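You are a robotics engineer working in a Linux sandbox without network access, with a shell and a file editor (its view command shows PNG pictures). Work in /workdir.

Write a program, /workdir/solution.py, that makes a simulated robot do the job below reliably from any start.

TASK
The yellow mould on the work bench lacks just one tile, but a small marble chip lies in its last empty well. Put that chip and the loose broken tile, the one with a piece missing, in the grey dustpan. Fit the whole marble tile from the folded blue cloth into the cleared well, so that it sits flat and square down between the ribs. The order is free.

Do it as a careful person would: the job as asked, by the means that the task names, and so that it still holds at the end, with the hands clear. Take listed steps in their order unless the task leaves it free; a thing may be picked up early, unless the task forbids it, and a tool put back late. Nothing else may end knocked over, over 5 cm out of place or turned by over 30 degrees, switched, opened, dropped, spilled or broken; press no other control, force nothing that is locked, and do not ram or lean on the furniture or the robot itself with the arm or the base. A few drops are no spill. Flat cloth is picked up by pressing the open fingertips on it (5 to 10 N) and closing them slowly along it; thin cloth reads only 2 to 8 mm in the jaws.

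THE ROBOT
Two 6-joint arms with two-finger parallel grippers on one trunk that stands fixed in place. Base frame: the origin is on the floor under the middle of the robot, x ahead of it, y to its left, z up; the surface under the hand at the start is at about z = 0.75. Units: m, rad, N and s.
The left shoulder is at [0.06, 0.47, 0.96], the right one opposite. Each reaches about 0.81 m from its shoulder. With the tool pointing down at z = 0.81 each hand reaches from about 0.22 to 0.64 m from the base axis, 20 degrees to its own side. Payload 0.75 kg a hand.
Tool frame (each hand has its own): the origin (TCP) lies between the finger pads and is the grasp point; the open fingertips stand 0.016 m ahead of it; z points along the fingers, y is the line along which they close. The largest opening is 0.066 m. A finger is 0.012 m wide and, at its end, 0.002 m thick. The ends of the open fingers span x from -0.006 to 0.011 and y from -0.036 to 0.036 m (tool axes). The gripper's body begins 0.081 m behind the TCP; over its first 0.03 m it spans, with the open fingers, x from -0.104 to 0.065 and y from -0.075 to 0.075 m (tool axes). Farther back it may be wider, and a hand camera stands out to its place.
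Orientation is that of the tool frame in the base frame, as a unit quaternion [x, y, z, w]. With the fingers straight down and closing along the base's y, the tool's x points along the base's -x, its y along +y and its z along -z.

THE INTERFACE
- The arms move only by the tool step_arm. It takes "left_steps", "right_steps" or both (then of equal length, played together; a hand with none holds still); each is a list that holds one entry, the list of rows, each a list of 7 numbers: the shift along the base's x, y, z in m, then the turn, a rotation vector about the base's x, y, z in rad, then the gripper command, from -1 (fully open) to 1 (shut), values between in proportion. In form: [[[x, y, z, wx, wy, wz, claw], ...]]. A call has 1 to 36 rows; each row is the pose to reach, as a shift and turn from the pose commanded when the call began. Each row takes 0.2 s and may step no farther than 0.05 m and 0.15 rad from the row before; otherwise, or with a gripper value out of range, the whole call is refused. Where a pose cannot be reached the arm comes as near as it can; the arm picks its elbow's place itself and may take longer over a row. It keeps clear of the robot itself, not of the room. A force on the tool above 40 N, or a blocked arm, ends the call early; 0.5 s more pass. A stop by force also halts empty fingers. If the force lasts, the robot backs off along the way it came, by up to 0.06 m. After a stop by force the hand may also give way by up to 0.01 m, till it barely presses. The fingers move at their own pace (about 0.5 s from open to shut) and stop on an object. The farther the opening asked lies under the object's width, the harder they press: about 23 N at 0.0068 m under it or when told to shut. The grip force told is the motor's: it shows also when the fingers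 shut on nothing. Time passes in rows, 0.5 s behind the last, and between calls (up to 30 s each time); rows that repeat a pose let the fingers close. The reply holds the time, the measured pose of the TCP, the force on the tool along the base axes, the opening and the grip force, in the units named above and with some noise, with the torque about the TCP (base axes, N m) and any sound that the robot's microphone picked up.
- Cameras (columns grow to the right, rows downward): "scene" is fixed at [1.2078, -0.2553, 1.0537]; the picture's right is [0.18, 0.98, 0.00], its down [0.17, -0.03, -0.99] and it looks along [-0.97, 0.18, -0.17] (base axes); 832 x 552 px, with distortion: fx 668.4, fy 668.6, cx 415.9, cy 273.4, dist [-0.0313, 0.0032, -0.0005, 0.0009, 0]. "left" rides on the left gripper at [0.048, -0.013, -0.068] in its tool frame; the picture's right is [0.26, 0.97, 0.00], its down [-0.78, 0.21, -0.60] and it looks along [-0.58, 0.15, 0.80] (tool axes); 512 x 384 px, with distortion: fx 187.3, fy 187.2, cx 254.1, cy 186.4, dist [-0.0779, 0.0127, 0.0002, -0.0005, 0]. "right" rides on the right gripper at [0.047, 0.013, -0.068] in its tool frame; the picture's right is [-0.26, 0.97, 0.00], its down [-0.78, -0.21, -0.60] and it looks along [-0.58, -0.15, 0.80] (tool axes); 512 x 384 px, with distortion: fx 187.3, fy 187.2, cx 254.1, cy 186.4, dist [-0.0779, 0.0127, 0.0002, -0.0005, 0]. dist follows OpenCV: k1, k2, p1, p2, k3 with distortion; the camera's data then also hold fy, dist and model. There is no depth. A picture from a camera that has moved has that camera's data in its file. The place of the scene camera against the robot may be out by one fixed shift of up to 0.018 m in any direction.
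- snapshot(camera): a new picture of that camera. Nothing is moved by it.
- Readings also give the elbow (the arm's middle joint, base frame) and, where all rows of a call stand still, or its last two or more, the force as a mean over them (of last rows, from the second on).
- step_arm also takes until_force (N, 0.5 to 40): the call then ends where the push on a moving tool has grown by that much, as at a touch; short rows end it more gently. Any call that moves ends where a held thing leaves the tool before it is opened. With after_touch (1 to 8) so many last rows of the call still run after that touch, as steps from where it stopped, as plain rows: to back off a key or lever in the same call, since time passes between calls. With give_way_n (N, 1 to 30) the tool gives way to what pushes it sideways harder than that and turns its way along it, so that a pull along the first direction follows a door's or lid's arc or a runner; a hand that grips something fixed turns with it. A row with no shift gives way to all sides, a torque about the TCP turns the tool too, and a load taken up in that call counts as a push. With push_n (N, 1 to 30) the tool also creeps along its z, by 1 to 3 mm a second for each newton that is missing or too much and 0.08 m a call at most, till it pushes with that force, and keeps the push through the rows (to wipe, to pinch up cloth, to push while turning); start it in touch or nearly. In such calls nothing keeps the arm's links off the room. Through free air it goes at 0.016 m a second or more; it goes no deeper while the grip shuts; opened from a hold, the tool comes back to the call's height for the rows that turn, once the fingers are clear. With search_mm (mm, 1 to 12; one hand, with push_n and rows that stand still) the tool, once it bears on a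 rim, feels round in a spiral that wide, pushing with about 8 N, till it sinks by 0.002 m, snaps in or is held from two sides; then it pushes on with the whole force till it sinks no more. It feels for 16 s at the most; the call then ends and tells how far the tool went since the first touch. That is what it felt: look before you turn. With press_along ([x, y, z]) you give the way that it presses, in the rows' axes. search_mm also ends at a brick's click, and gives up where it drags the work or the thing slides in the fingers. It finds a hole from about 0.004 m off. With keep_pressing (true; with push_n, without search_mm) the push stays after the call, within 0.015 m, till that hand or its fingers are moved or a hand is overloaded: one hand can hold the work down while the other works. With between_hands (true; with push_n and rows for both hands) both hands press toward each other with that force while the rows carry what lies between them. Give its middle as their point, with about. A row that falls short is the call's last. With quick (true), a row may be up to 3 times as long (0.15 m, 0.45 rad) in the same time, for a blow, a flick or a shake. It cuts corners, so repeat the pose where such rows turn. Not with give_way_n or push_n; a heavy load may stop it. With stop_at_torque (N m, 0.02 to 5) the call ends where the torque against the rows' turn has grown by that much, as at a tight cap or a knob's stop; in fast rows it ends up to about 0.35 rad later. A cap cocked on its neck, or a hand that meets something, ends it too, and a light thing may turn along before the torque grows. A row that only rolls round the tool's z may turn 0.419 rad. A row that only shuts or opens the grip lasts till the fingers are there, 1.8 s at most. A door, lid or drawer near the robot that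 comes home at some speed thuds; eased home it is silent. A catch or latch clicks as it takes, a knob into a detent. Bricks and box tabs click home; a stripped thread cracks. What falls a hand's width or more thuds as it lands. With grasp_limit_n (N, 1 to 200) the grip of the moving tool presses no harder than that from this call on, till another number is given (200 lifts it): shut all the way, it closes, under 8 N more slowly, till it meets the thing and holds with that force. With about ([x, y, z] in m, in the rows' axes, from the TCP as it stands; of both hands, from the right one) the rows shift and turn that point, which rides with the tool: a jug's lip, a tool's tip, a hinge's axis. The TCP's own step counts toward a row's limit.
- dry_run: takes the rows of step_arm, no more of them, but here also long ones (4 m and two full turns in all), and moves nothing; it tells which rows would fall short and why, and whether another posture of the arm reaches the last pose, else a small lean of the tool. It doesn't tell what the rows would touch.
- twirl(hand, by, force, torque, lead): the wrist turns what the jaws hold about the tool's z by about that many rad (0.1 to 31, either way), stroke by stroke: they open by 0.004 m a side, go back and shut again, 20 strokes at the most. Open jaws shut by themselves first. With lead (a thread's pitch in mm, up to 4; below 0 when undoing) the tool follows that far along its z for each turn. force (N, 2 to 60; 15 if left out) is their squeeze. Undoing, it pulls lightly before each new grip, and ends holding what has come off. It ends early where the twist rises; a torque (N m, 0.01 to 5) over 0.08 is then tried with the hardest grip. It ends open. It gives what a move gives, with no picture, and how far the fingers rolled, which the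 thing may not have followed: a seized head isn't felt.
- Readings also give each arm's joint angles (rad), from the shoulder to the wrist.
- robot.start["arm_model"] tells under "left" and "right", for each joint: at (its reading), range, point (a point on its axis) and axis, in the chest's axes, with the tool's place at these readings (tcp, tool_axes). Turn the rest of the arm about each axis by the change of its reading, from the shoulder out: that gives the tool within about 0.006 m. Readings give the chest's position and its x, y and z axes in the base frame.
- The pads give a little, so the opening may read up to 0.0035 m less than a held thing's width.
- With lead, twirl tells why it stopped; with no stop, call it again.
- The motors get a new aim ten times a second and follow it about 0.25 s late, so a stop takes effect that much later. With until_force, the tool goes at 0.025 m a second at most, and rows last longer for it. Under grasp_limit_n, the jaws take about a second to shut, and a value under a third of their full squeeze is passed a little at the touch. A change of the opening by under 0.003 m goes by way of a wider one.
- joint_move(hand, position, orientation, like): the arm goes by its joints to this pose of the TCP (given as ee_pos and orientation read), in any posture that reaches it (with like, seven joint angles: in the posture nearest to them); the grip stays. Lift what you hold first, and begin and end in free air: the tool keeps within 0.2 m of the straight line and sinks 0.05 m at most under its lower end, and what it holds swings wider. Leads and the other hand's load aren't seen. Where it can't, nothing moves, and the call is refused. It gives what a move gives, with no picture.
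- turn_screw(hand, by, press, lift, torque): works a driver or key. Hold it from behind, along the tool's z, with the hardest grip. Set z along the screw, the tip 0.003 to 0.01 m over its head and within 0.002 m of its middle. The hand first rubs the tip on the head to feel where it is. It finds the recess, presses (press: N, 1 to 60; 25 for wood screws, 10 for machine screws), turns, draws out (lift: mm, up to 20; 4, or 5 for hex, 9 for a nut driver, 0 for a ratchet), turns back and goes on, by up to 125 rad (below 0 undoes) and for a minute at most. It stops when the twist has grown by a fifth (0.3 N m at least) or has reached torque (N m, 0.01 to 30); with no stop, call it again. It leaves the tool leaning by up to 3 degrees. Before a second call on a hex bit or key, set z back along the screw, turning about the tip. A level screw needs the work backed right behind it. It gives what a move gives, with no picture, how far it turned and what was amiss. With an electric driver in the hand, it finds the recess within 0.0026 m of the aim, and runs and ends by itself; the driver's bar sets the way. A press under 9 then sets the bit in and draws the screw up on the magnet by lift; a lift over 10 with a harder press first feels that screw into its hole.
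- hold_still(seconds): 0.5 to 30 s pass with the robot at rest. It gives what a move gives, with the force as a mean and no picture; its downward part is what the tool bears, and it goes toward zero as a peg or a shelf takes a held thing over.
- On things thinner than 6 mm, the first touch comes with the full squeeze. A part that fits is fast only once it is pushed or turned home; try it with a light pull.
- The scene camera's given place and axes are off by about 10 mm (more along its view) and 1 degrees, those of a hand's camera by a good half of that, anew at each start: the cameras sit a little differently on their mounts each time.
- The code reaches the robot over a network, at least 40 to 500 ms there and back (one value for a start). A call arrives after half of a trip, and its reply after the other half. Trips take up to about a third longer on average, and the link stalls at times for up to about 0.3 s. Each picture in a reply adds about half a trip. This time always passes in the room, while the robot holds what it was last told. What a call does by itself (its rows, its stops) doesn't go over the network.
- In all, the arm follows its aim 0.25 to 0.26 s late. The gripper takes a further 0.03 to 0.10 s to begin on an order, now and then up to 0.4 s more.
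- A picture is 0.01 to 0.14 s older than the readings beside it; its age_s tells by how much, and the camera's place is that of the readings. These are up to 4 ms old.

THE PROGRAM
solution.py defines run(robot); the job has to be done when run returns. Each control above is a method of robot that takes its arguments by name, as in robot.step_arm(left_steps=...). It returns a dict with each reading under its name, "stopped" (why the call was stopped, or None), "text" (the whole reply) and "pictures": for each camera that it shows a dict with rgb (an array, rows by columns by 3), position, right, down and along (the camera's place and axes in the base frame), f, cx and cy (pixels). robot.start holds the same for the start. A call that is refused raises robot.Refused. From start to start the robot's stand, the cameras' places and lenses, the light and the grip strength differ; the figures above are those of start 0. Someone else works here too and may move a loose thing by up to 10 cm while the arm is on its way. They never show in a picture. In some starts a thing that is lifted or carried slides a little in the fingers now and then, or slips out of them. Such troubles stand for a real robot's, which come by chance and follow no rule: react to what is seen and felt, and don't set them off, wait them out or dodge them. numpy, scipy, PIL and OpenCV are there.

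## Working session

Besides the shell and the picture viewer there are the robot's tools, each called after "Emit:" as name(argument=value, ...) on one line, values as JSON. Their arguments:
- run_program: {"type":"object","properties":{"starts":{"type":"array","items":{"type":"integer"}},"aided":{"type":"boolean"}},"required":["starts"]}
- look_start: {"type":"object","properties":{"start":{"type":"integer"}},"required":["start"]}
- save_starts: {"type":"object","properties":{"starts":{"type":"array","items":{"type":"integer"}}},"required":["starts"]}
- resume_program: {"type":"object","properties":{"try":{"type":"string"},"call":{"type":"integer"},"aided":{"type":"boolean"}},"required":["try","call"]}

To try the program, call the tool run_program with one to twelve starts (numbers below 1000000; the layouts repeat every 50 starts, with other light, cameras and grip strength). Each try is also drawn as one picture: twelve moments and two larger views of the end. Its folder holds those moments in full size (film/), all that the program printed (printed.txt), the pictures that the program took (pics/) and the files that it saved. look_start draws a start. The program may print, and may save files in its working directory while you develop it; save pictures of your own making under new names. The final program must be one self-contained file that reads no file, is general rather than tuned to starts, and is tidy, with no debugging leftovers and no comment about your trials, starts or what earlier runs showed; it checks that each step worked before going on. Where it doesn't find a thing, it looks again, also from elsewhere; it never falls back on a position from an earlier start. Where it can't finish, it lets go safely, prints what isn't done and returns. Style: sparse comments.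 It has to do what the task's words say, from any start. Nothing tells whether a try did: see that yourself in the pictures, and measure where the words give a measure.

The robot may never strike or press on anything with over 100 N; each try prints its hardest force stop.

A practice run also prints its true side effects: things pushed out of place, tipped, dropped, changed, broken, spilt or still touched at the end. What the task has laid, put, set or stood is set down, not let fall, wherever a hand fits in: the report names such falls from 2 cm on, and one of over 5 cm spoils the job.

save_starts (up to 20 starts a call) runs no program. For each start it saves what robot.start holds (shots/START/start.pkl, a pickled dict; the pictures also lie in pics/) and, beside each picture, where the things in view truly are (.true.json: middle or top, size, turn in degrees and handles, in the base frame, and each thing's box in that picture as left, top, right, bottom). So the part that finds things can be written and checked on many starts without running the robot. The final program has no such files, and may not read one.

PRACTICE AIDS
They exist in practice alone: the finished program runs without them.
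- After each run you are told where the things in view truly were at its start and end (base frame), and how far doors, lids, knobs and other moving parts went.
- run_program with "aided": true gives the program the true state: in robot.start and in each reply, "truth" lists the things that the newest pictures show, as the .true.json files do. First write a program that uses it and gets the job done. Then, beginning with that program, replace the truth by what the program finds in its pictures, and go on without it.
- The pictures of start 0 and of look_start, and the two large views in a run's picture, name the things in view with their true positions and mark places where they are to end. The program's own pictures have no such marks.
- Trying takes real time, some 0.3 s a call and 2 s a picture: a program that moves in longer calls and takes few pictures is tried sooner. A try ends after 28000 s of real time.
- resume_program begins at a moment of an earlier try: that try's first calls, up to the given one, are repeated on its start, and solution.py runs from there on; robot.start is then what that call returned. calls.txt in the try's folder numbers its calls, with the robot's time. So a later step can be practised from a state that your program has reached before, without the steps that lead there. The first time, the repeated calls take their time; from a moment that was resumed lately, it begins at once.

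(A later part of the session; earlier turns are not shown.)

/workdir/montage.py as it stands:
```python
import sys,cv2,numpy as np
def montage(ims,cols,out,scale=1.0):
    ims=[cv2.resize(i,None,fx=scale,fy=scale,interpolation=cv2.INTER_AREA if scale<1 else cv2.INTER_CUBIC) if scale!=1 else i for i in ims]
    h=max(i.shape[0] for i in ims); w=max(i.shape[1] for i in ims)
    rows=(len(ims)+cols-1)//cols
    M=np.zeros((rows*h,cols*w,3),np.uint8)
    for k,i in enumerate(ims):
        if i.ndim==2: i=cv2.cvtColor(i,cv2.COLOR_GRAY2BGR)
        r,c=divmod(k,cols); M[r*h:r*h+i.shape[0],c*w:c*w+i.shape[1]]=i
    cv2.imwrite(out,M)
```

```bash
cd /workdir && cat src/c_mould.py src/d_hand.py
```

```text
def grid_lines(offsets, along):
    points, directions = [], []
    for offset in offsets:
        for axis in (0, 1):
            p = np.zeros((len(along), 3))
            p[:, axis], p[:, 1 - axis] = offset, along
            points.append(p)
            directions.append(np.tile(np.eye(3)[1 - axis], (len(along), 1)))
    return np.vstack(points), np.vstack(directions)


CENTRES = (np.arange(CELLS) - (CELLS - 1) / 2) * PITCH
INNER = CENTRES[-1] + WELL / 2
RIBS = grid_lines(CENTRES[1:] - PITCH / 2, (CENTRES[:, None] + np.linspace(-0.02, 0.02, 9)).ravel())
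RIMS = grid_lines([-INNER - RIM / 2, INNER + RIM / 2], np.linspace(-INNER, INNER, 30))


def fit_ribs(view, X, reaches):
    """Refine the mould's pose in the camera frame. Gives it, the ribs' count and the information."""
    warm = view.rgb[..., 0] - 0.6 * view.rgb[..., 2]
    points, directions = RIBS
    prior = X, np.array([0.05] * 3 + [0.2] * 3)
    rows = np.arange(len(points))
    eye = inv(X)[:3, 3]
    steep = eye[2] > 0.4 * norm(points - eye, axis=1)
    for reach in reaches:
        u, normals = view.lines(X, points, directions)
        beside = view.pixel(apply(X, points + 0.001 * np.cross(directions, [0, 0, 1])))
        size = np.abs(((beside - u) * normals).sum(1))
        offsets = np.arange(-reach - 5, reach + 5.01, 0.5)
        profile = gaussian_filter1d(profiles(warm, u, normals, offsets), 1.4)
        gap = np.clip(np.round(3 + 2.6 * size), 4, 10).astype(int)[:, None]
        middle = np.arange(10, len(offsets) - 10)[None]
        before, after = profile[rows[:, None], middle - gap], profile[rows[:, None], middle + gap]
        ridge = profile[:, 10:-10] - (before + after) / 2
        offset, height = peaks(ridge, offsets[10:-10])
        height -= np.abs(before - after)[rows, ridge.argmax(1)] / 2
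        found = u + offset[:, None] * normals
        good = view.sees(found + 3 * normals) & view.sees(found - 3 * normals) & (height > 8) & (size > 0.15) & steep
        weights = good * np.minimum(height / 25, 1)
        X, residual, info = view.align(X, points, found, normals, weights, max(0.6, reach / 2.5), prior)
    count = np.sum(good & (np.abs(residual) < 0.7))
    return X, count if count > 0.7 * good.sum() else 0, info


def rim_contrast(view, X):
    """How much more orange the rim's supposed place is than what lies beside it."""
    points, directions = RIMS
    across = 0.016 * np.cross(directions, [0, 0, 1])
    spots = [view.pixel(apply(X, points + k * across)) for k in (0, -1, 1)]
    on, a, b = (sample(view.rgb[..., 0] - view.rgb[..., 2], u) for u in spots)
    seen = view.sees(spots[0])
    return np.clip(on - np.maximum(a, b), -40, 40)[seen].sum() / max(seen.sum(), 15)


def find_mould(view, height):
    """Search the whole bench. Gives the mould's pose in the camera frame, or None."""
    step = 0.004
    plan = Plan(view, shift(0.55, 0, height), (0.5, 0.75), step)
    orange = np.clip(plan.rgb[..., 0] - plan.rgb[..., 2], -20, 110) * plan.seen
    orange = cv2.GaussianBlur(orange, (0, 0), 2)
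    x, y = np.mgrid[-56:57, -56:57] * step
    guesses = []
    for yaw in np.radians(np.arange(-44, 45, 4)):
        c, s = np.cos(yaw), np.sin(yaw)
        out = np.maximum(np.abs(c * x + s * y), np.abs(c * y - s * x)) - INNER
        rim, near = (out > 0) & (out < RIM), (out > -0.035) & (out < 0)
        far = (out > RIM) & (out < 0.03)
        shape = rim / rim.sum() - 0.75 * near / near.sum() - 0.25 * far / far.sum()
        score = cv2.filter2D(orange, -1, shape.astype(np.float32), borderType=cv2.BORDER_CONSTANT)
        guesses.append((score.max(), level(plan.points.reshape(-1, 3)[score.argmax()], yaw)))
    guesses.sort(key=lambda g: -g[0])
    rng = np.random.default_rng(0)
    for attempt in range(24):
        X = inv(view.T) @ guesses[attempt % 3][1] @ twist(rng.normal(0, [0.006] * 3 + [0.04] * 3) * (attempt > 0))
        X, count, _ = fit_ribs(view, X, (10, 8, 6, 4, 3, 2))
        if count < 80:
            continue
        steps = [X @ shift(i * PITCH, j * PITCH) for i in (-1, 0, 1) for j in (-1, 0, 1)]
        X, count, _ = fit_ribs(view, max(steps, key=lambda Y: rim_contrast(view, Y)), (3, 2))
        if count >= 80 and rim_contrast(view, X) > 12:
            return X
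    return None


SAFE_HEIGHT = 0.085
LEANS = np.radians(np.arange(0, 46, 3))
# Views for the calibration: the point looked at (y toward the arm's side), the distance and a turn of the hand.
SURVEY = [(-0.08, 0.12, 0.2, 0.5), (-0.08, 0.27, 0.19, -0.4), (-0.15, 0.2, 0.13, -0.3),
          (-0.11, 0.11, 0.11, 0.8), (-0.11, 0.02, 0.11, -0.3)]


class Hand:
    """One arm, steered in the mould's frame by where its tool truly is."""

    def __init__(self, robot, side):
        self.robot, self.side = robot, side
        self.sign = 1 if side == "left" else -1
        self.chain = Chain(robot.start, side)
        self.read(robot.start)
        self.told_mounts = [inv(self.told) @ View(robot.start["pictures"][side]).told]
        self.nominal = self.mount = self.told_mounts[0]
        self.model = np.zeros(14)
        self.fix = np.eye(4)
        self.sightings = []
        self.white = None
        self.claw = -1.0
        self.way = np.ones(6)
        self.trim = np.zeros(6)
        self.anchor()

    def read(self, reply):
        turn = Rotation.from_quat(reply[self.side + "_orientation"]).as_matrix()
        self.told = pose(turn, reply[self.side + "_ee_pos"])
        angles = np.array(reply[self.side + "_joint angles"])[JOINTS]
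        q = self.chain.inverse(self.told, angles)
        self.q = angles if q is None else q
        self.width = reply[self.side + "_gripper_width"]

    def parts(self, model):
        """The base in the mould's frame, the joints' zero errors and the camera on the hand."""
        return level(model[:3], model[3]), np.r_[0, model[4:8], 0], twist(model[8:]) @ self.nominal

    def camera(self, q, model=None):
        base, errors, camera = self.parts(self.model if model is None else model)
        return base @ self.chain.forward(q + errors) @ camera

    @property
    def tool(self):
        return self.camera(self.q) @ self.fix @ inv(self.mount)

    @property
    def shoulder(self):
        return apply(self.parts(self.model)[0], self.chain.points[1])

    def angles(self, tool, near=None):
        base, errors, camera = self.parts(self.model)
        goal = inv(base) @ tool @ self.mount @ inv(camera @ self.fix)
        q = self.chain.inverse(goal, (self.q if near is None else near) + errors)
        return None if q is None else q - errors

    def reaches(self, tool):
        if norm(apply(tool, self.chain.wrist) - self.shoulder) > self.chain.stretch + 0.012:
            return False
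        q = self.angles(tool)
        if q is None or q[2] < ELBOW_BEND or q[4] < 0.15:
            return False
        return np.all((q > self.chain.limits[:, 0] + 0.04) & (q < self.chain.limits[:, 1] - 0.04))

    def lead(self, q, way):
        """How far each joint's aim has to lie ahead of it, against weight and friction."""
        tool, axes, points = self.chain.links(q)
        radial = np.cross(axes[1], [0, 0, 1])
        reach, overhang = (points[4] - points[1]) @ radial, (tool[:3, 3] - points[4]) @ radial
        sag = np.array([0, 0.057 * reach + 0.03 * overhang - 0.003, 0.007, 0, 0, 0])
        friction = np.array([0.0025, 0.007 + 0.029 * reach, 0.005, 0.0028, 0.003, 0.003])
        return way * friction - sag + self.trim

    def anchor(self):
        """Send an absolute pose, so that the commanded pose is known. Needs free air."""
        self.way = np.ones(6)
        self.aim = self.q + self.lead(self.q, 0 * self.way)
        T = self.chain.forward(self.aim)
        self.read(self.robot.joint_move(hand=self.side, position=T[:3, 3].tolist(),
                                        orientation=Rotation.from_matrix(T[:3, :3]).as_quat().tolist(),
                                        like=np.insert(self.aim, 2, 0.0).tolist()))

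    def send(self, aims, claws=None, **options):
        claws = [self.claw] * len(aims) if claws is None else claws
        for first in range(0, len(aims), 36):
            origin = self.chain.forward(self.aim)
            rows = []
            for aim, self.claw in zip(aims[first:first + 36], claws[first:]):
                T = self.chain.forward(aim)
                row = np.r_[T[:3, 3] - origin[:3, 3], rotvec(T[:3, :3] @ origin[:3, :3].T), self.claw]
                rows.append(row.tolist())
            reply = self.robot.step_arm(**{self.side + "_steps": [rows]}, **options)
            self.read(reply)
            self.aim = aim
            if reply["stopped"]:
                self.back_off()
                raise Trouble(f"the {self.side} arm stopped: {reply['stopped']}")

    def back_off(self):
        rows = [[0, 0, z, 0, 0, 0, self.claw] for z in (0.015, 0.03, 0.045)]
        self.read(self.robot.step_arm(**{self.side + "_steps": [rows]}))
        self.anchor()

    def follow(self, tools, speed=0.02, free=True):
        """Go through the tool poses, at most `speed` m a row. `free`: nothing is touched at the end."""
        path, last = [self.q], self.tool
        for tool in tools:
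            span = max(norm(tool[:3, 3] - last[:3, 3]), 0.2 * norm(rotvec(inv(last) @ tool)))
            count = max(1, int(np.ceil(span / speed)))
            for k in range(1, count + 1):
                q = self.angles(between(last, tool, k / count), path[-1])
                if q is not None:
                    path.append(q)
            if q is None:
                raise Trouble(f"the {self.side} arm can't reach")
            last = tool
        aims, way, turned = [self.aim], self.way, self.q
        driven = np.zeros(6, bool)
        for before, q in zip(path, path[1:]):
            moves = (np.abs(q - turned) > 0.0007) | (driven & ((q - turned) * way > 0))
            new = np.where(moves, np.sign(q - turned), way)
            driven, turned = driven | moves, np.where(moves, q, turned)
            stops = [before, q] if len(aims) == 1 or new[1] != way[1] else [q]
            way = new
            for stop in stops:
                aim, start = np.where(driven, stop + self.lead(stop, way), aims[-1]), aims[-1]
                jump = untwist(inv(self.chain.forward(start)) @ self.chain.forward(aim))
                count = int(max(norm(jump[:3]) / 0.04, norm(jump[3:]) / 0.13)) + 1
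                aims += [start + (aim - start) * k / count for k in range(1, count + 1)]
        self.way = way
        self.send(aims[1:] + aims[-1:])
        miss = path[-1] - self.q
        if norm(self.tool[:3, 3] - last[:3, 3]) > 0.02:
            self.back_off()
            raise Trouble(f"the {self.side} arm fell short")
        if free:
            self.trim = np.clip(self.trim + 0.3 * miss * driven, -0.015, 0.015)

    def settle(self, tool, tolerance, speed=0.01, tries=6):
        """Go to the pose and correct till the fingertips are within `tolerance` (m) of it."""
        corners = TIP + [[0, 0, 0], [0.02, 0.024, 0], [-0.02, -0.024, 0]]
        for _ in range(tries):
            self.follow([tool], speed)
            if np.abs(apply(self.tool, corners) - apply(tool, corners)).max() < tolerance:
                return True
        return False

    def travel(self, tool):
        """Go to the pose by way of a height that clears the things on the bench."""
        lifted = [shift(z=max(0.0, SAFE_HEIGHT - apply(T, TIP)[2])) @ T for T in (self.tool, tool)]
        near = norm((tool - self.tool)[:2, 3]) < 0.02 and norm(rotvec(inv(self.tool) @ tool)) < 0.2
        self.follow([tool] if near else lifted + [tool], 0.03)

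    def grip(self, width, **options):
        self.send([self.aim] * 3, [float(np.clip(1 - 2 * width / OPEN, -1, 1))] * 3, **options)

    def snap(self):
        view = View(self.robot.snapshot(camera=self.side)["pictures"][self.side])
        view.width = self.width
        self.told_mounts.append(inv(self.told) @ view.told)
        return view

    def look(self, rough=False):
        """Take a picture and place its camera, by the mould where that shows."""
        view = self.snap()
        mask_fingers(view, self.mount, self.width)
        q = self.chain.inverse(view.told @ inv(self.nominal), self.q)
        self.q = self.q if q is None else q
        predicted = self.camera(self.q)
        X, count, info = fit_ribs(view, inv(predicted), (12, 9, 6, 4, 3, 2) if rough else (5, 3, 2))
        self.fix = np.eye(4)
        view.on_mould = count >= 40 and norm(inv(X)[:3, 3] - predicted[:3, 3]) < (0.03 if rough else 0.015)
        if view.on_mould:
            noise = camera_noise(X, info)
            doubt = np.diag([0.001] * 3 + [0.004] * 3) ** 2
            self.fix = twist(doubt @ np.linalg.solve(doubt + noise, untwist(inv(X @ predicted))))
            self.sightings.append((view.told, X, noise))
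        view.T, view.white = predicted @ self.fix, self.white
        return view

    def heading(self, point):
        x, y, _ = point - self.shoulder
        return np.arctan2(y, x)

    def vantage(self, point, distance=0.0, turn=0.0):
        """A pose whose fingers point at `point` from that distance, as upright as the arm allows."""
        for lean in LEANS:
            tool = pointing_down(point, self.heading(point), lean) @ twist([0, 0, -distance, 0, 0, -turn])
            if self.reaches(tool):
                return tool
        raise Trouble(f"the {self.side} arm can't get there")

    def park(self):
        base = self.parts(self.model)[0]
        self.travel(base @ pointing_down([0.33, 0.36 * self.sign, BENCH_GUESS + 0.24]))

    def orient(self):
        """Find the mould, and learn from several views of it how the arm truly stands."""
        for x, y, yaw in ((0.34, 0.16, -0.3), (0.42, 0.25, -0.7), (0.28, 0.3, 0.0), (0.45, 0.1, 0.2)):
            base = self.parts(self.model)[0]
            self.follow([base @ pointing_down([x, y * self.sign, BENCH_GUESS + 0.24], yaw * self.sign)], 0.035)
            view = self.snap()
            mount = find_mount([view], self.nominal, self.width)
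            self.mount = self.mount if mount is None else mount
            mask_fingers(view, self.mount, self.width)
            X = find_mould(view, BENCH_GUESS + RIB_HEIGHT)
            if X is not None:
                break
        else:
            raise Trouble("the mould is not to be seen")
        self.sightings = [(view.told, X, camera_noise(X, fit_ribs(view, X, (2,))[2]))]
        base = inv(level((view.told @ X)[:3, 3], yaw_of(view.told @ X)))
        self.model[:4] = *base[:3, 3], yaw_of(base)
        self.calibrate()
        view.T, views = inv(X), [view]
        for x, y, distance, turn in SURVEY:
            self.follow([self.vantage([x, y * self.sign, 0], distance, turn * self.sign)], 0.035)
            views.append(self.look(rough=True))
            self.calibrate()
        mount = find_mount(views, self.nominal, self.width)
        if mount is None or len(self.sightings) < 4:
            raise Trouble(f"the {self.side} camera can't be calibrated")
        self.mount, self.white = mount, bench_colour(views)
        for view in views:
            view.white = self.white
        return views

    def calibrate(self):
        """Fit the arm's errors to all sightings of the mould."""
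        mounts = np.array(self.told_mounts)
        self.nominal = pose(Rotation.from_matrix(mounts[:, :3, :3]).mean().as_matrix(), mounts[:, :3, 3].mean(0))
        floor = np.diag([0.0004] * 3 + [0.001] * 3) ** 2
        data = [(self.chain.inverse(told @ inv(self.nominal), self.q), X, inv(np.linalg.cholesky(noise + floor)))
                for told, X, noise in self.sightings]
        expected = np.r_[np.zeros(8), untwist(self.mount @ inv(self.nominal))]
        spread = np.array([np.inf] * 4 + [0.015, 0.02, 0.04, 0.03] + [0.002] * 3 + [0.012, 0.012, 0.04])

        def residuals(model):
            seen = [weight @ untwist(X @ self.camera(q, model)) for q, X, weight in data if q is not None]
            return np.concatenate(seen + [(model - expected) / spread])

        self.model = least_squares(residuals, self.model, x_scale=0.01, loss="soft_l1", f_scale=3.0).x
        self.fix = np.eye(4)


def camera_noise(X, info):
    """Covariance of the camera's pose, in its own frame, from a fit of the mould at X."""
    R = X[:3, :3]
    carry = np.block([[R, np.cross(X[:3, 3], R.T).T], [np.zeros((3, 3)), R]])
    return 0.5 ** 2 * carry @ inv(info + np.eye(6)) @ carry.T
```

```bash
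cd /workdir && cat src/e_things.py src/f_grasp.py src/g_tile.py
```

```text
BENCH = -RIB_HEIGHT
TILE_TOP = THICK - WELL_DEPTH
# The dustpan's frame: origin in the middle of its floor, x toward its lip.
PAN_BACK, PAN_TAPER, PAN_FRONT, PAN_LIP, PAN_SIDE = -0.08, -0.03, 0.089, 0.131, 0.121
PAN_FLOOR, PAN_WALL, PAN_HANDLE = BENCH + 0.005, BENCH + 0.053, BENCH + 0.066
CLOTH_GUESS = BENCH + 0.02


def tints(plan, white):
    """Brightness, redness and blueness against the bench's colour."""
    c = np.log(plan.rgb + 8) - white
    return c[..., 1], c[..., 0] - c[..., 1], c[..., 2] - c[..., 1]


def bench_colour(views):
    colours = []
    for view in views:
        plan = Plan(view, shift(z=BENCH), 0.26, 0.004)
        around = plan.seen & (plan.x > -0.2) & (np.maximum(np.abs(plan.x), np.abs(plan.y)) > 0.172)
        colours.append(np.log(plan.rgb[around] + 8))
    colours = np.vstack(colours)
    red = colours[:, 0] - colours[:, 1]
    return np.median(colours[red > np.percentile(red, 60)], 0)


def find_well(views):
    """The middle of the mould's one orange cell, or None."""
    scores = {}
    for view in views:
        plan = Plan(view, np.eye(4), INNER, 0.002)
        orange = tints(plan, view.white)[2] < -0.18
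        for x in CENTRES:
            for y in CENTRES:
                cell = (np.abs(plan.x - x) < 0.02) & (np.abs(plan.y - y) < 0.02)
                if plan.seen[cell].mean() > 0.8:
                    scores.setdefault((x, y), []).append(orange[cell].mean())
    best = max(scores, key=lambda cell: np.median(scores[cell]), default=None)
    return np.r_[best, 0] if best and np.median(scores[best]) > 0.4 else None


def find_dustpan(view):
    """The dustpan's frame, by its black lip and the grey floor behind that, or None."""
    step = 0.004
    plan = Plan(view, level([view.T[0, 3] + 0.05, view.T[1, 3], PAN_FLOOR], 0), (0.32, 0.4), step)
    light, red, blue = tints(plan, view.white)
    neutral = (red > -0.165) & (red < -0.05) & (blue < 0.2) & (blue > 0.02)
    usable = plan.seen & (np.abs(plan.points[..., :2]).max(-1) > INNER + RIM)
    dark, grey = usable & neutral & (light < -0.42), usable & neutral & (light >= -0.42)
    lip_votes = np.where(dark, 1.0, -1.0 * plan.seen).astype(np.float32)
    floor_votes = np.where(grey, 1.0, -1.0 * plan.seen).astype(np.float32)
    x, y = np.mgrid[-42:43, -42:43] * step
    depth = PAN_LIP - PAN_FRONT

    def vote(yaw):
        u, v = np.cos(yaw) * x + np.sin(yaw) * y, np.abs(np.cos(yaw) * y - np.sin(yaw) * x)
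        lip = (np.abs(u) < depth / 2) & (v < PAN_SIDE)
        rim = (np.abs(u) < depth / 2 + 0.012) & (v < PAN_SIDE + 0.012) & ~lip
        floor = (u < -depth / 2) & (u > -0.11) & (v < PAN_SIDE - 0.01)
        on_lip, around, behind = (cv2.filter2D(votes, -1, (area / area.sum()).astype(np.float32),
                                               borderType=cv2.BORDER_CONSTANT)
                                  for votes, area in ((lip_votes, lip), (dark.astype(np.float32), rim),
                                                      (floor_votes, floor)))
        score = np.where((on_lip > 0.3) & (behind > 0.1), on_lip - 0.7 * around + 0.5 * behind, 0)
        return score.max(), yaw, plan.points.reshape(-1, 3)[score.argmax()]

    score, yaw, _ = max((vote(a) for a in np.radians(np.arange(-180, 180, 8))), key=lambda v: v[0])
    if score < 0.65:
        return None
    _, yaw, lip = max((vote(yaw + a) for a in np.radians(np.arange(-5, 6))), key=lambda v: v[0])
    return level(lip, yaw) @ shift(-PAN_FRONT - depth / 2)


class Site:
    """The mould and the dustpan, as heights over the bench's plan."""

    def __init__(self, well):
        self.well, self.pan = well, None

    def in_well(self, points):
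        return np.abs(points[..., :2] - self.well[:2]).max(-1) < WELL / 2

    def in_pan(self, points):
        x, y, _ = np.moveaxis(apply(inv(self.pan), points), -1, 0)
        return (x > PAN_BACK) & (x < PAN_FRONT - 0.01) & (np.abs(y) < PAN_SIDE)

    def ground(self, points):
        out = np.abs(points[..., :2]).max(-1)
        z = np.select([self.in_well(points), out < INNER, out < INNER + RIM], [-WELL_DEPTH, TILE_TOP, 0.0], BENCH)
        return z if self.pan is None else np.where(self.in_pan(points), PAN_FLOOR, z)

    def top(self, points):
        if self.pan is None:
            return self.ground(points)
        x, y, _ = np.moveaxis(apply(inv(self.pan), points), -1, 0)
        within = (x > PAN_BACK - 0.008) & (x < PAN_LIP) & (np.abs(y) < PAN_SIDE + 0.008)
        wall = within & ((x < PAN_BACK + 0.018) | (np.abs(y) > PAN_SIDE - 0.012))
        handle = (x > PAN_BACK - 0.14) & (x < PAN_BACK) & (np.abs(y) < 0.022)
        walls = np.interp(x, [PAN_TAPER, PAN_LIP], [PAN_WALL, PAN_FLOOR])
        return np.maximum(self.ground(points), np.select([handle, wall, within], [PAN_HANDLE, walls, PAN_FLOOR], BENCH))

    def room(self, points, margin=0.0):
        """The least height of the points over what lies under them or within `margin` of that."""
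        around = margin * np.array([[0, 0, 0], [1, 0, 0], [-1, 0, 0], [0, 1, 0], [0, -1, 0]])
        return np.min(points[:, None, 2] - self.top(points[:, None] + around))


class Piece:
    """A flat bit of marble: its outline, at the height of its top."""

    def __init__(self, outline):
        self.outline, self.ground = outline, outline[0, 2] - THICK
        points = (outline[:, :2] * 1000).astype(np.float32)
        moments = cv2.moments(points)
        self.area = moments["m00"]
        self.middle = np.array([moments["m10"] / self.area / 1000, moments["m01"] / self.area / 1000, self.ground])
        box = cv2.boxPoints(cv2.minAreaRect(points)) / 1000
        sides = box[1] - box[0], box[2] - box[1]
        self.short, self.long = sorted(norm(side) for side in sides)
        self.box = level([*box.mean(0), self.ground + THICK], np.arctan2(sides[0][1], sides[0][0]))

    @property
    def kind(self):
        fill = self.area / (1e6 * self.short * self.long)
        if 35 < self.area < 300 and self.long < 0.026 and self.short > 0.004 and fill > 0.5:
            return "chip"
        if 0.04 < self.short and self.long < 0.062 and fill > 0.84:
            return "tile"
        if 1150 < self.area < 2100 and self.long < 0.075 and 0.5 < fill <= 0.84:
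            return "broken tile"
        return None


def marble_pieces(view, site, centre, half):
    """The loose pieces within `half` of `centre`, off the mould or in its empty well."""
    step = 0.0005 if np.max(half) < 0.1 else 0.001
    plan = Plan(view, shift(centre[0], centre[1]), half, step)
    plan.rgb = cv2.GaussianBlur(plan.rgb, (0, 0), 0.0006 / step)
    light, red, blue = tints(plan, view.white)
    on_mould = np.abs(plan.points[..., :2]).max(-1) < INNER + RIM / 2
    marble = np.where(site.in_well(plan.points), red < 0.04, (red < -0.175) & ~on_mould)
    marble &= (blue < 0.27) & (light > -1.3) & plan.seen
    brush = lambda size: cv2.getStructuringElement(cv2.MORPH_ELLIPSE, (int(size / step) | 1,) * 2)
    marble = cv2.morphologyEx(marble.astype(np.uint8), cv2.MORPH_OPEN, brush(0.003))
    marble = cv2.morphologyEx(marble, cv2.MORPH_CLOSE, brush(0.005))
    hidden = cv2.dilate(np.pad(~plan.seen[1:-1, 1:-1], 1, constant_values=True).astype(np.uint8), np.ones((3, 3)))
    pieces, eye = [], view.T[:3, 3]
    for contour in cv2.findContours(marble, cv2.RETR_EXTERNAL, cv2.CHAIN_APPROX_NONE)[0]:
        columns, rows = contour[:, 0].T
        if cv2.contourArea(contour) * step ** 2 < 30e-6 or hidden[rows, columns].mean() > 0.05:
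            continue
        outline = plan.place(rows, columns)
        ring = cv2.polylines(np.zeros_like(marble), [contour], True, 1, int(0.012 / step)) > marble
        ground = CLOTH_GUESS if np.median(blue[ring]) > 0.3 else site.ground(outline.mean(0))
        outline = eye + (outline - eye) * (1 - (ground + THICK / 2) / eye[2])
        pieces.append(Piece(outline + [0, 0, THICK / 2]))
    return pieces


def hand_points(width):
    """Points on the outside of the fingers, the gripper's body and the camera (tool frame)."""
    points = [[TIP[0] + a * (0.0052 + 0.33 * h), side * (width / 2 + b * (0.002 + 0.42 * h)), TIP[2] - h]
              for h in (0, 0.004, 0.008, 0.016, 0.03, 0.045, 0.06, 0.08)
              for a in (-1, 0, 1) for b in (0, 1) for side in (-1, 1)]
    points += [[x, y, -0.081] for x in np.linspace(-0.104, 0.065, 12) for y in np.linspace(-0.075, 0.075, 11)]
    points += [[x, y, -0.055] for x in (0.03, 0.05, 0.07) for y in (-0.035, -0.015, 0.0, 0.015, 0.035)]
    return np.array(points)


def low_grasp(middle, heading, lean):
    """The pose in which the pads touch the ground and their lowest part lies beside `middle`."""
    tool = pointing_down(middle, heading, lean)
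    pad = apply(tool, [TIP + [a * (0.0052 + 0.33 * h), 0, -h]
                       for a in np.linspace(-1, 1, 11) for h in np.arange(0, 0.008, 0.0005)])
    lowest = pad[:, 2].min()
    centre = pad[pad[:, 2] < lowest + 0.004].mean(0)
    return shift(*middle - [centre[0], centre[1], lowest]) @ tool


def pinches(piece):
    """Ways to pinch the piece, as (cost, middle, heading, span), the surest first."""
    found = []
    for heading in np.radians(np.arange(-180, 180, 3)):
        frame = level(piece.middle, heading)
        x, y, _ = apply(inv(frame), piece.outline).T
        half = min(0.007, 0.25 * np.ptp(x))
        for along in np.arange(-0.018, 0.0181, 0.001):
            cuts = [y[np.abs(x - along - d) < 0.0008] for d in (-half, 0, half)]
            if min(len(cut) for cut in cuts) < 2:
                continue
            sides = np.array([[cut.min(), cut.max()] for cut in cuts])
            slant = np.sqrt(np.mean((np.diff(sides, axis=0) / half) ** 2))
            span = np.ptp(sides)
            if slant < 0.55 and 0.005 < span < OPEN - 0.011:
                middle = apply(frame, [along, (sides.min() + sides.max()) / 2, 0])
                found.append((3 * slant + 1.5 * abs(along) / np.ptp(x), middle, heading, span))
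    return sorted(found, key=lambda pinch: pinch[0])


def plan_grasp(hand, site, piece):
    """The tool's pose, the opening to come down with and the span that the jaws will meet."""
    best, least = None, np.inf
    for cost, middle, heading, span in pinches(piece):
        turn = abs(wrap(heading - hand.heading(middle)))
        opening = min(OPEN, span + 0.014)
        for lean in LEANS[LEANS < 0.7]:
            total = cost + 0.15 * turn + 2.5 * lean
            if total >= least or turn > 2.4:
                break
            tool = low_grasp(middle, heading, lean)
            if hand.reaches(tool) and site.room(apply(tool, hand_points(opening)), 0.003) > -0.0015:
                best, least = (tool, opening, span), total
    return best


SQUARE = TILE / 2 * np.array([[1, 1, 0], [-1, 1, 0], [-1, -1, 0], [1, -1, 0]])
UNDERSIDE = SQUARE - [0, 0, THICK]
LYING = np.array([0.01, 0.01, 0.01, 0.003, 0.003, 0.1])
LOOSE = np.array([0.01, 0.01, 0.01, 0.2, 0.2, 0.1])


def fit_edges(view, top, spread):
    """The pose of the whole tile's top, from its outline against a coloured ground, or None."""
    X = inv(view.T) @ top
    prior = X, spread
    colours = [view.rgb[..., k] - view.rgb[..., 1] for k in (0, 2)]
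    points, directions = [], []
    for a, b in zip(SQUARE, np.roll(SQUARE, -1, 0)):
        side_shows = (inv(X)[:3, 3] - a) @ (a + b) > 0
        points.append(np.linspace(a, b, 34)[3:-3] - [0, 0, THICK * side_shows])
        directions.append(np.tile((b - a) / TILE, (28, 1)))
    points, directions = np.vstack(points), np.vstack(directions)
    for reach in (8, 5, 3, 2):
        u, normals = view.lines(X, points, directions)
        offsets = np.arange(-reach - 3, reach + 3.01, 0.25)
        chroma = np.stack([profiles(colour, u, normals, offsets) for colour in colours], -1)
        change = chroma[:, -8:].mean(1) - chroma[:, :8].mean(1)
        contrast = norm(change, axis=1)
        ramp = gaussian_filter1d((chroma * change[:, None]).sum(-1), 4, order=1)
        offset, step = peaks(ramp[:, 12:-12], offsets[12:-12])
        found = u + offset[:, None] * normals
        good = view.sees(found + 3 * normals) & view.sees(found - 3 * normals) & (contrast > 12) & (step > 0)
        X, residual, _ = view.align(X, points, found, normals, 1.0 * good, reach / 3, prior)
    per_side = (good & (np.abs(residual) < 0.7)).reshape(4, -1).sum(1)
    return view.T @ X if per_side.min() >= 8 and per_side.sum() >= 60 else None


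def grain(view, frame, half, size):
    """The marble's pattern in a plane, at about that size (m), and where it is seen."""
    plan = Plan(view, frame, half, min(size, 0.001) / 1.2)
    grey, seen = np.log(plan.rgb.mean(2) + 30), plan.seen.astype(np.float32)
    fine, coarse = (cv2.GaussianBlur(grey * seen, (0, 0), s / plan.step)
                    / (cv2.GaussianBlur(seen, (0, 0), s / plan.step) + 1e-3) for s in (size, 4 * size))
    return (fine - coarse) * seen, plan


class Face:
    """The whole tile's own pattern, to follow it where its outline doesn't show."""
    HALF = TILE / 2 - 0.002

    def __init__(self, view, top):
        self.patterns = {size: grain(view, top, self.HALF, size) for size in (0.001, 0.0005)}

    def fit(self, view, top, spread=LOOSE):
        """Refine the pose of the top. Gives it and the match (1 at best)."""
        for size, (known, plan) in self.patterns.items():
            use = plan.seen & grain(view, top, self.HALF, size)[1].seen
            if use.mean() < 0.4:
                return top, 0.0
            known = known[use] / norm(known[use])

            def residuals(d):
                pattern = grain(view, top @ twist(d), self.HALF, size)[0][use]
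                return np.r_[100 * (pattern / (norm(pattern) + 1e-9) - known), d / spread]

            d, steps = np.zeros(6), np.diag([1.5e-4] * 3 + [6e-3] * 3)
            for _ in range(6):
                J = np.stack([(residuals(d + e) - residuals(d - e)) / (2 * e.sum()) for e in steps], 1)
                d -= np.linalg.lstsq(J, residuals(d), rcond=None)[0]
            match = 1 - norm(residuals(d)[:-6] / 100) ** 2 / 2
            top = top @ twist(d)
        return top, match

    def find(self, view, guess, reach, turn):
        """Search within `reach` (m) and `turn` (rad) of the guess. Gives the top's pose, or None."""
        known, tries = self.patterns[0.001][0], []
        for yaw in np.linspace(-turn, turn, 2 * int(turn / 0.07) + 1):
            pattern, plan = grain(view, guess @ level((0, 0, 0), yaw), reach + self.HALF, 0.001)
            score = cv2.matchTemplate(pattern, known, cv2.TM_CCOEFF_NORMED)
            row, column = np.array(np.unravel_index(score.argmax(), score.shape)) + len(known) // 2
            tries.append((score.max(), pose(plan.frame[:3, :3], plan.place(row, column))))
        tries.sort(key=lambda t: -t[0])
        top, match = max((self.fit(view, T) for _, T in tries[:2]), key=lambda t: t[1])
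        return top if match > 0.6 else None
```

```bash
cd /workdir && cat src/h_job.py dev/head.py dev/e4.py dev/e5.py dv.py
```

```text
GRIP_DEPTH = 0.003
TILT = np.radians(5)
DEV = True


class Job:
    def __init__(self, robot):
        self.left, self.right = Hand(robot, "left"), Hand(robot, "right")
        self.site = None
        self.last_seen = {}

    def survey(self, hand):
        views = hand.orient()
        if self.site is None:
            well = find_well(views)
            if well is None:
                raise Trouble("no empty well is to be seen")
            self.site = Site(well)
            self.last_seen["chip"] = well
        for view in views:
            for piece in marble_pieces(view, self.site, (0, 0), (0.25, 0.6)):
                if piece.kind == "broken tile" or (piece.kind == "tile" and piece.ground > 0.005):
                    self.last_seen[piece.kind] = piece.middle
            pan = find_dustpan(view) if hand is self.left and self.site.pan is None else None
            self.site.pan = self.site.pan if pan is None else pan

    def inspect(self, hand, point, distance):
        hand.grip(OPEN)
        hand.travel(hand.vantage(point, distance))
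        return hand.look()

    def piece_in(self, view, kind, near, half):
        pieces = [p for p in marble_pieces(view, self.site, near, half) if p.kind == kind]
        return min(pieces, key=lambda p: norm(p.middle - near), default=None)

    def locate(self, hand, kind):
        near = self.last_seen.get(kind, np.array([-0.1, 0.25 * hand.sign, 0]))
        for x, y in ((0, 0), (0.07, 0), (-0.07, 0), (0, 0.1), (0, -0.1)):
            piece = self.piece_in(self.inspect(hand, near + [x, y, 0], 0.11), kind, near, 0.2)
            if piece:
                self.last_seen[kind] = piece.middle
                return piece
        raise Trouble(f"the {kind} is not to be seen")

    def locate_pan(self):
        known = level([0, 0.3, 0], 0) if self.site.pan is None else self.site.pan
        for x, y, distance in ((0.04, 0, 0.17), (0.1, 0, 0.2), (0, 0.1, 0.22), (0, -0.1, 0.22), (-0.08, 0, 0.22)):
            pan = find_dustpan(self.inspect(self.left, apply(known, [x, y, 0]), distance))
            if pan is not None:
                self.site.pan = pan
                return
        raise Trouble("the dustpan is not to be seen")

    def pick_scrap(self, hand, kind, piece):
        """Gives the piece's points in the tool's frame."""
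        for _ in range(4):
            grasp = plan_grasp(hand, self.site, piece)
            if grasp is None:
                raise Trouble(f"the fingers don't fit round the {kind}")
            tool, opening, span = grasp
            hover = shift(z=0.025) @ tool
            there = norm((hand.tool - hover)[:3, 3]) < 0.004 and norm(rotvec(inv(hand.tool) @ hover)) < 0.12
            if there:
                break
            hand.travel(hover)
            piece = self.piece_in(hand.look(), kind, piece.middle, 0.06)
            if piece is None:
                raise Trouble(f"the {kind} is no longer where it was")
        print(kind, 'grasp', mm(tool), opening, span, piece.middle * 1000, piece.area)
        hand.grip(opening)
        hand.settle(shift(z=0.011) @ tool, 0.0015)
        hand.follow([shift(z=0.0003) @ tool], 0.004, free=False)
        print('   down', mm(inv(tool) @ hand.tool), (hand.tool - tool)[2, 3] * 1000)
        hand.look()
        print('   seen', mm(inv(tool) @ hand.tool), (hand.tool - tool)[2, 3] * 1000)
        hand.grip(0)
        print('   width', hand.width)
        load = apply(inv(hand.tool), np.vstack([piece.outline[::4], piece.outline[::4] - [0, 0, THICK]]))
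        hand.follow([shift(z=0.018) @ hand.tool], 0.006)
        hand.look()
        if not 0.5 * span < hand.width < span + 0.004:
            raise Trouble(f"the {kind} is not in the jaws")
        return load

    def carry_to_pan(self, hand, load, spot):
        """Carry the load low, in over the front of the dustpan's side, and set it down at `spot`."""
        site, start = self.site, hand.tool
        points = np.vstack([load, hand_points(hand.width)])
        x, y, _ = apply(inv(site.pan), apply(start, TIP))
        side = np.sign(y)
        outside, gate = side * (PAN_SIDE + 0.05), 0.06
        corners = [(x, y), (x, outside)] if x < PAN_BACK and abs(y) < abs(outside) else [(x, y)]
        corners += [(gate, outside), (gate, side * (PAN_SIDE - 0.05)), spot]
        legs = [np.linspace(a, b, int(norm(np.subtract(a, b)) / 0.015) + 2)[1:] for a, b in zip(corners, corners[1:])]
        route = apply(site.pan, np.pad(np.vstack(legs), ((0, 0), (0, 1))))
        tools = []
        for k, point in enumerate(route):
            upright = hand.vantage(point + [0, 0, 0.03])
            turn = between(start, upright, min(1.0, (k / 11) ** 2))[:3, :3]
            tools.append(pose(turn, point - turn @ TIP))
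        rises = np.array([0.01 - site.room(apply(tool, points), 0.008) for tool in tools])
        rises = (rises - 0.008 * np.abs(np.subtract.outer(*[np.arange(len(rises))] * 2))).max(1)
        print('   rises', rises * 1000 + PAN_FLOOR * 1000)
        tools = [shift(z=rise) @ tool for rise, tool in zip(rises, tools)]
        hand.follow([shift(z=max(0.0, tools[0][2, 3] - start[2, 3])) @ start] + tools, 0.02)
        hand.look()
        hand.follow([shift(z=-site.room(apply(hand.tool, points)) - 0.001) @ hand.tool], 0.004, free=False)
        hand.grip(hand.width + 0.01)
        hand.follow([shift(z=0.03) @ hand.tool], 0.01)

    def bin(self, kind, spot):
        hand = self.left
        piece = self.locate(hand, kind)
        if not self.site.in_pan(piece.outline).all():
            self.locate_pan()
            print('pan', mm(self.site.pan))
            load = self.pick_scrap(hand, kind, piece)
            self.carry_to_pan(hand, load, spot)
            self.last_seen[kind] = apply(self.site.pan, [*spot, 0])
            piece = self.locate(hand, kind)
            print(kind, 'now', apply(inv(self.site.pan), piece.middle) * 1000, piece.area)

    def seat(self):
        """The pose of the tile's top in the well, and the lean with which the right hand gets there."""
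        hand, well = self.right, self.site.well
        heading = np.round(hand.heading(well) / (np.pi / 2)) * np.pi / 2
        for lean in LEANS:
            if hand.reaches(pointing_down(well, heading, lean)):
                return level(well + [0, 0, TILE_TOP], heading), lean
        raise Trouble("the well is out of reach")

    def see_tile(self, view, near):
        piece = self.piece_in(view, "tile", near, 0.07)
        top = None if piece is None else fit_edges(view, piece.box, LYING)
        if top is None:
            raise Trouble("the tile is no longer where it was")
        turn = yaw_of(top) - self.right.heading(top[:3, 3])
        return top @ level((0, 0, 0), wrap(turn, np.pi / 2) - turn)

    def pick_tile(self, piece):
        hand, lean = self.right, self.seat()[1]
        hold = inv(low_grasp(np.array([0, 0, -GRIP_DEPTH]), 0, lean))
        turn = yaw_of(piece.box) - hand.heading(piece.middle)
        top = piece.box @ level((0, 0, 0), wrap(turn, np.pi / 2) - turn)
        for height in (0.03, 0.012):
            hand.travel(shift(z=height) @ top @ inv(hold))
            view = hand.look()
            top = self.see_tile(view, top[:3, 3])
            print('tile', mm(top))
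        self.face = Face(view, top)
        hand.grip(TILE + 0.012)
        if DEV:
            for k in range(2):
                hand.follow([shift(z=-0.003 - 0.004) @ top @ inv(hold)], 0.003, free=False)
                print('touch: tips below top', -(apply(inv(top) @ hand.tool, FINGER[1:3])[:, 2]) * 1000)
                hand.follow([shift(z=0.004) @ top @ inv(hold)], 0.003)
        for k in range(14):
            hand.follow([top @ inv(hold)], 0.003)
            miss = untwist(inv(top) @ hand.tool @ hold)
            if abs(miss[2]) < 0.0004 and norm(miss[:2]) < 0.0012 and norm(miss[3:]) < 0.008:
                break
        print('grasp after', k + 1, mm(twist(miss)))
        view = hand.look()
        top = self.see_tile(view, top[:3, 3])
        print('  seen', mm(inv(top) @ hand.tool @ hold))
        hand.grip(0)
        print('  width', hand.width)
        hand.follow([shift(z=0.012) @ hand.tool], 0.004)
        view = hand.look()
        top, match = self.face.fit(view, hand.tool @ hold)
        print('  held', mm(inv(top) @ hand.tool @ hold), match)
        return inv(hand.tool) @ top

    def check_hold(self, hold):
        hand = self.right
        view = hand.look()
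        top = self.face.find(view, hand.tool @ hold, 0.008, 0.0)
        if top is None:
            raise Trouble("the tile is no longer in the jaws")
        print('  hold changed', mm(inv(top) @ hand.tool @ hold), view.on_mould)
        return inv(hand.tool) @ top

    def fit_tile(self, hold):
        hand, seat = self.right, self.seat()[0]
        over = shift(z=0.025) @ seat
        hand.follow([pose(seat[:3, :3], [*over[:2, 3], max(over[2, 3], (hand.tool @ hold)[2, 3])]) @ inv(hold), over @ inv(hold)], 0.015)
        hold = self.check_hold(hold)
        hand.calibrate()
        corner = min(UNDERSIDE, key=lambda c: norm(apply(seat, c) - hand.shoulder))
        sx, sy = np.sign(corner[:2])

        def tilted(tilt, push, z):
            """The tool's pose with the tile's low corner at height z, `push` beyond its place."""
            low = corner + [sx * push, sy * push, z + WELL_DEPTH]
            return seat @ pose(rot([-sy * tilt, sx * tilt, 0]), low) @ shift(*-corner) @ inv(hold)

        def tell(what):
            T = inv(seat) @ hand.tool @ hold
            print('  ', what, 'corner', (apply(T, corner) - corner - [0, 0, WELL_DEPTH]) * [sx, sy, 1] * 1000, 'turn', mm(T)[3:], 'z', apply(seat @ T, UNDERSIDE)[:, 2] * 1000)

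        hand.follow([tilted(TILT, -0.002, 0.004)], 0.006)
        hold = self.check_hold(hold)
        hand.settle(tilted(TILT, -0.002, 0.003), 0.001, 0.004)
        tell('hover')
        hand.follow([tilted(TILT, -0.002, -0.0035)], 0.002, free=False)
        tell('dipped')
        hand.follow([tilted(TILT, 0.003, -0.0035)], 0.002, free=False)
        tell('slid')
        hand.follow([tilted(0, 0.0025, -0.004)], 0.002, free=False)
        tell('level')
        hold = self.check_hold(hold)
        tell('seen')
        hand.follow([tilted(0, 0, -0.0025)], 0.002, free=False)
        tell('eased')
        hand.grip(TILE + 0.004)
        hand.follow([shift(z=0.02) @ hand.tool], 0.004)
        hand.grip(OPEN)
        view = hand.look()
        top = self.face.find(view, seat, 0.01, 0.1)
        print('end', None if top is None else mm(inv(seat) @ top))
import pickle, time
np.set_printoptions(precision=1, suppress=True, linewidth=200)
LOG = []
def mm(T): return np.r_[T[:3, 3] * 1000, np.degrees(rotvec(T))]
def dump(): pickle.dump(LOG, open('log.pkl', 'wb'))
_look = Hand.look
def _logged(self, *a, **k):
    before = self.camera(self.q)
    v = _look(self, *a, **k)
    w = View.__new__(View); w.__dict__.update(v.__dict__); w.rgb = v.rgb.astype(np.uint8); w.clear = v.clear.astype(np.uint8)
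    LOG.append(dict(w.__dict__, side=self.side, mount=self.mount, tool=self.tool, q=self.q, tag=getattr(self, 'tag', ''), truth=getattr(self, 'truth', None)))
    return v
Hand.look = _logged

def _snap(self):
    reply = self.robot.snapshot(camera=self.side)
    self.truth = reply.get('truth')
    view = View(reply["pictures"][self.side])
    self.told_mounts.append(inv(self.told) @ view.told)
    return view
Hand.snap = _snap
def run(robot):
    job = Job(robot)
    try:
        job.right.park()
        job.survey(job.left)
        for kind, spot in (('broken tile', (0.01, 0.02)), ('chip', (0.01, -0.05))):
            job.bin(kind, spot)
        job.left.park()
        h = job.right; job.survey(h); p = job.locate(h, 'tile')
        job.fit_tile(job.pick_tile(p))
        h.park()
    except Trouble as e:
        print('TROUBLE', e)
    finally:
        dump()
def run(robot):
    if 'arm_model' not in robot.start or 'left' not in robot.start.get('pictures', {}):
        old = pickle.load(open('/workdir/shots/0/start.pkl', 'rb'))
        robot.start.setdefault('arm_model', old['arm_model'])
        robot.start['pictures'] = {s: robot.snapshot(camera=s)['pictures'][s] for s in ('left', 'right')}
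    job = Job(robot)
    try:
        h = job.right; job.survey(h); p = job.locate(h, 'tile')
        job.fit_tile(job.pick_tile(p))
        h.park()
    except Trouble as e:
        print('TROUBLE', e)
    finally:
        dump()
import pickle,time,json,glob
from main import *
from montage import montage
np.set_printoptions(precision=1,suppress=True,linewidth=220)
WELL0=np.array([-.1275,-.0255,0])
def mm(T): return np.r_[T[:3, 3] * 1000, np.degrees(rotvec(T))]
def load(run):
    out=[]
    for e in pickle.load(open(f'runs/{run}/log.pkl','rb')):
        if 'rgb' not in e: continue
        v=View.__new__(View); v.__dict__.update(e); v.rgb=v.rgb.astype(np.float32); v.clear=v.clear.astype(np.float32); out.append(v)
    for side in ('left','right'):
        V=[v for v in out if v.side==side]
        w=next((v.white for v in V if v.white is not None),None)
        for v in V: v.white=w
    return out
def bgr(v): return np.ascontiguousarray(v.rgb.astype(np.uint8)[:,:,::-1])
def show(p,grid=None,k=1):
    im=cv2.resize(np.ascontiguousarray(p.rgb.astype(np.uint8)[:,:,::-1]),None,fx=k,fy=k)
    if grid:
      for ax,n in enumerate(p.count):
        c=p.frame[ax,3]
        for g in np.arange(np.ceil((c-n*p.step)/grid),(c+n*p.step)/grid):
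            i=int(round(((g*grid-c)/p.step+n)*k))
            if ax==0: cv2.line(im,(0,i),(8,i),(255,0,0),1); cv2.putText(im,'%d'%round(g*grid*1000),(10,i+4),0,.35,(255,0,0))
            else: cv2.line(im,(i,0),(i,8),(255,0,0),1); cv2.putText(im,'%d'%round(g*grid*1000),(i-10,20),0,.35,(255,0,0))
    return im
def draw(im,p,pts,col=(0,0,255),k=1):
    q=apply(inv(p.frame),pts)[:,:2]/p.step+p.count
    cv2.polylines(im,[np.round(q[:,::-1]*k*8).astype(np.int32)],True,col,1,cv2.LINE_AA,3)
    return im
```

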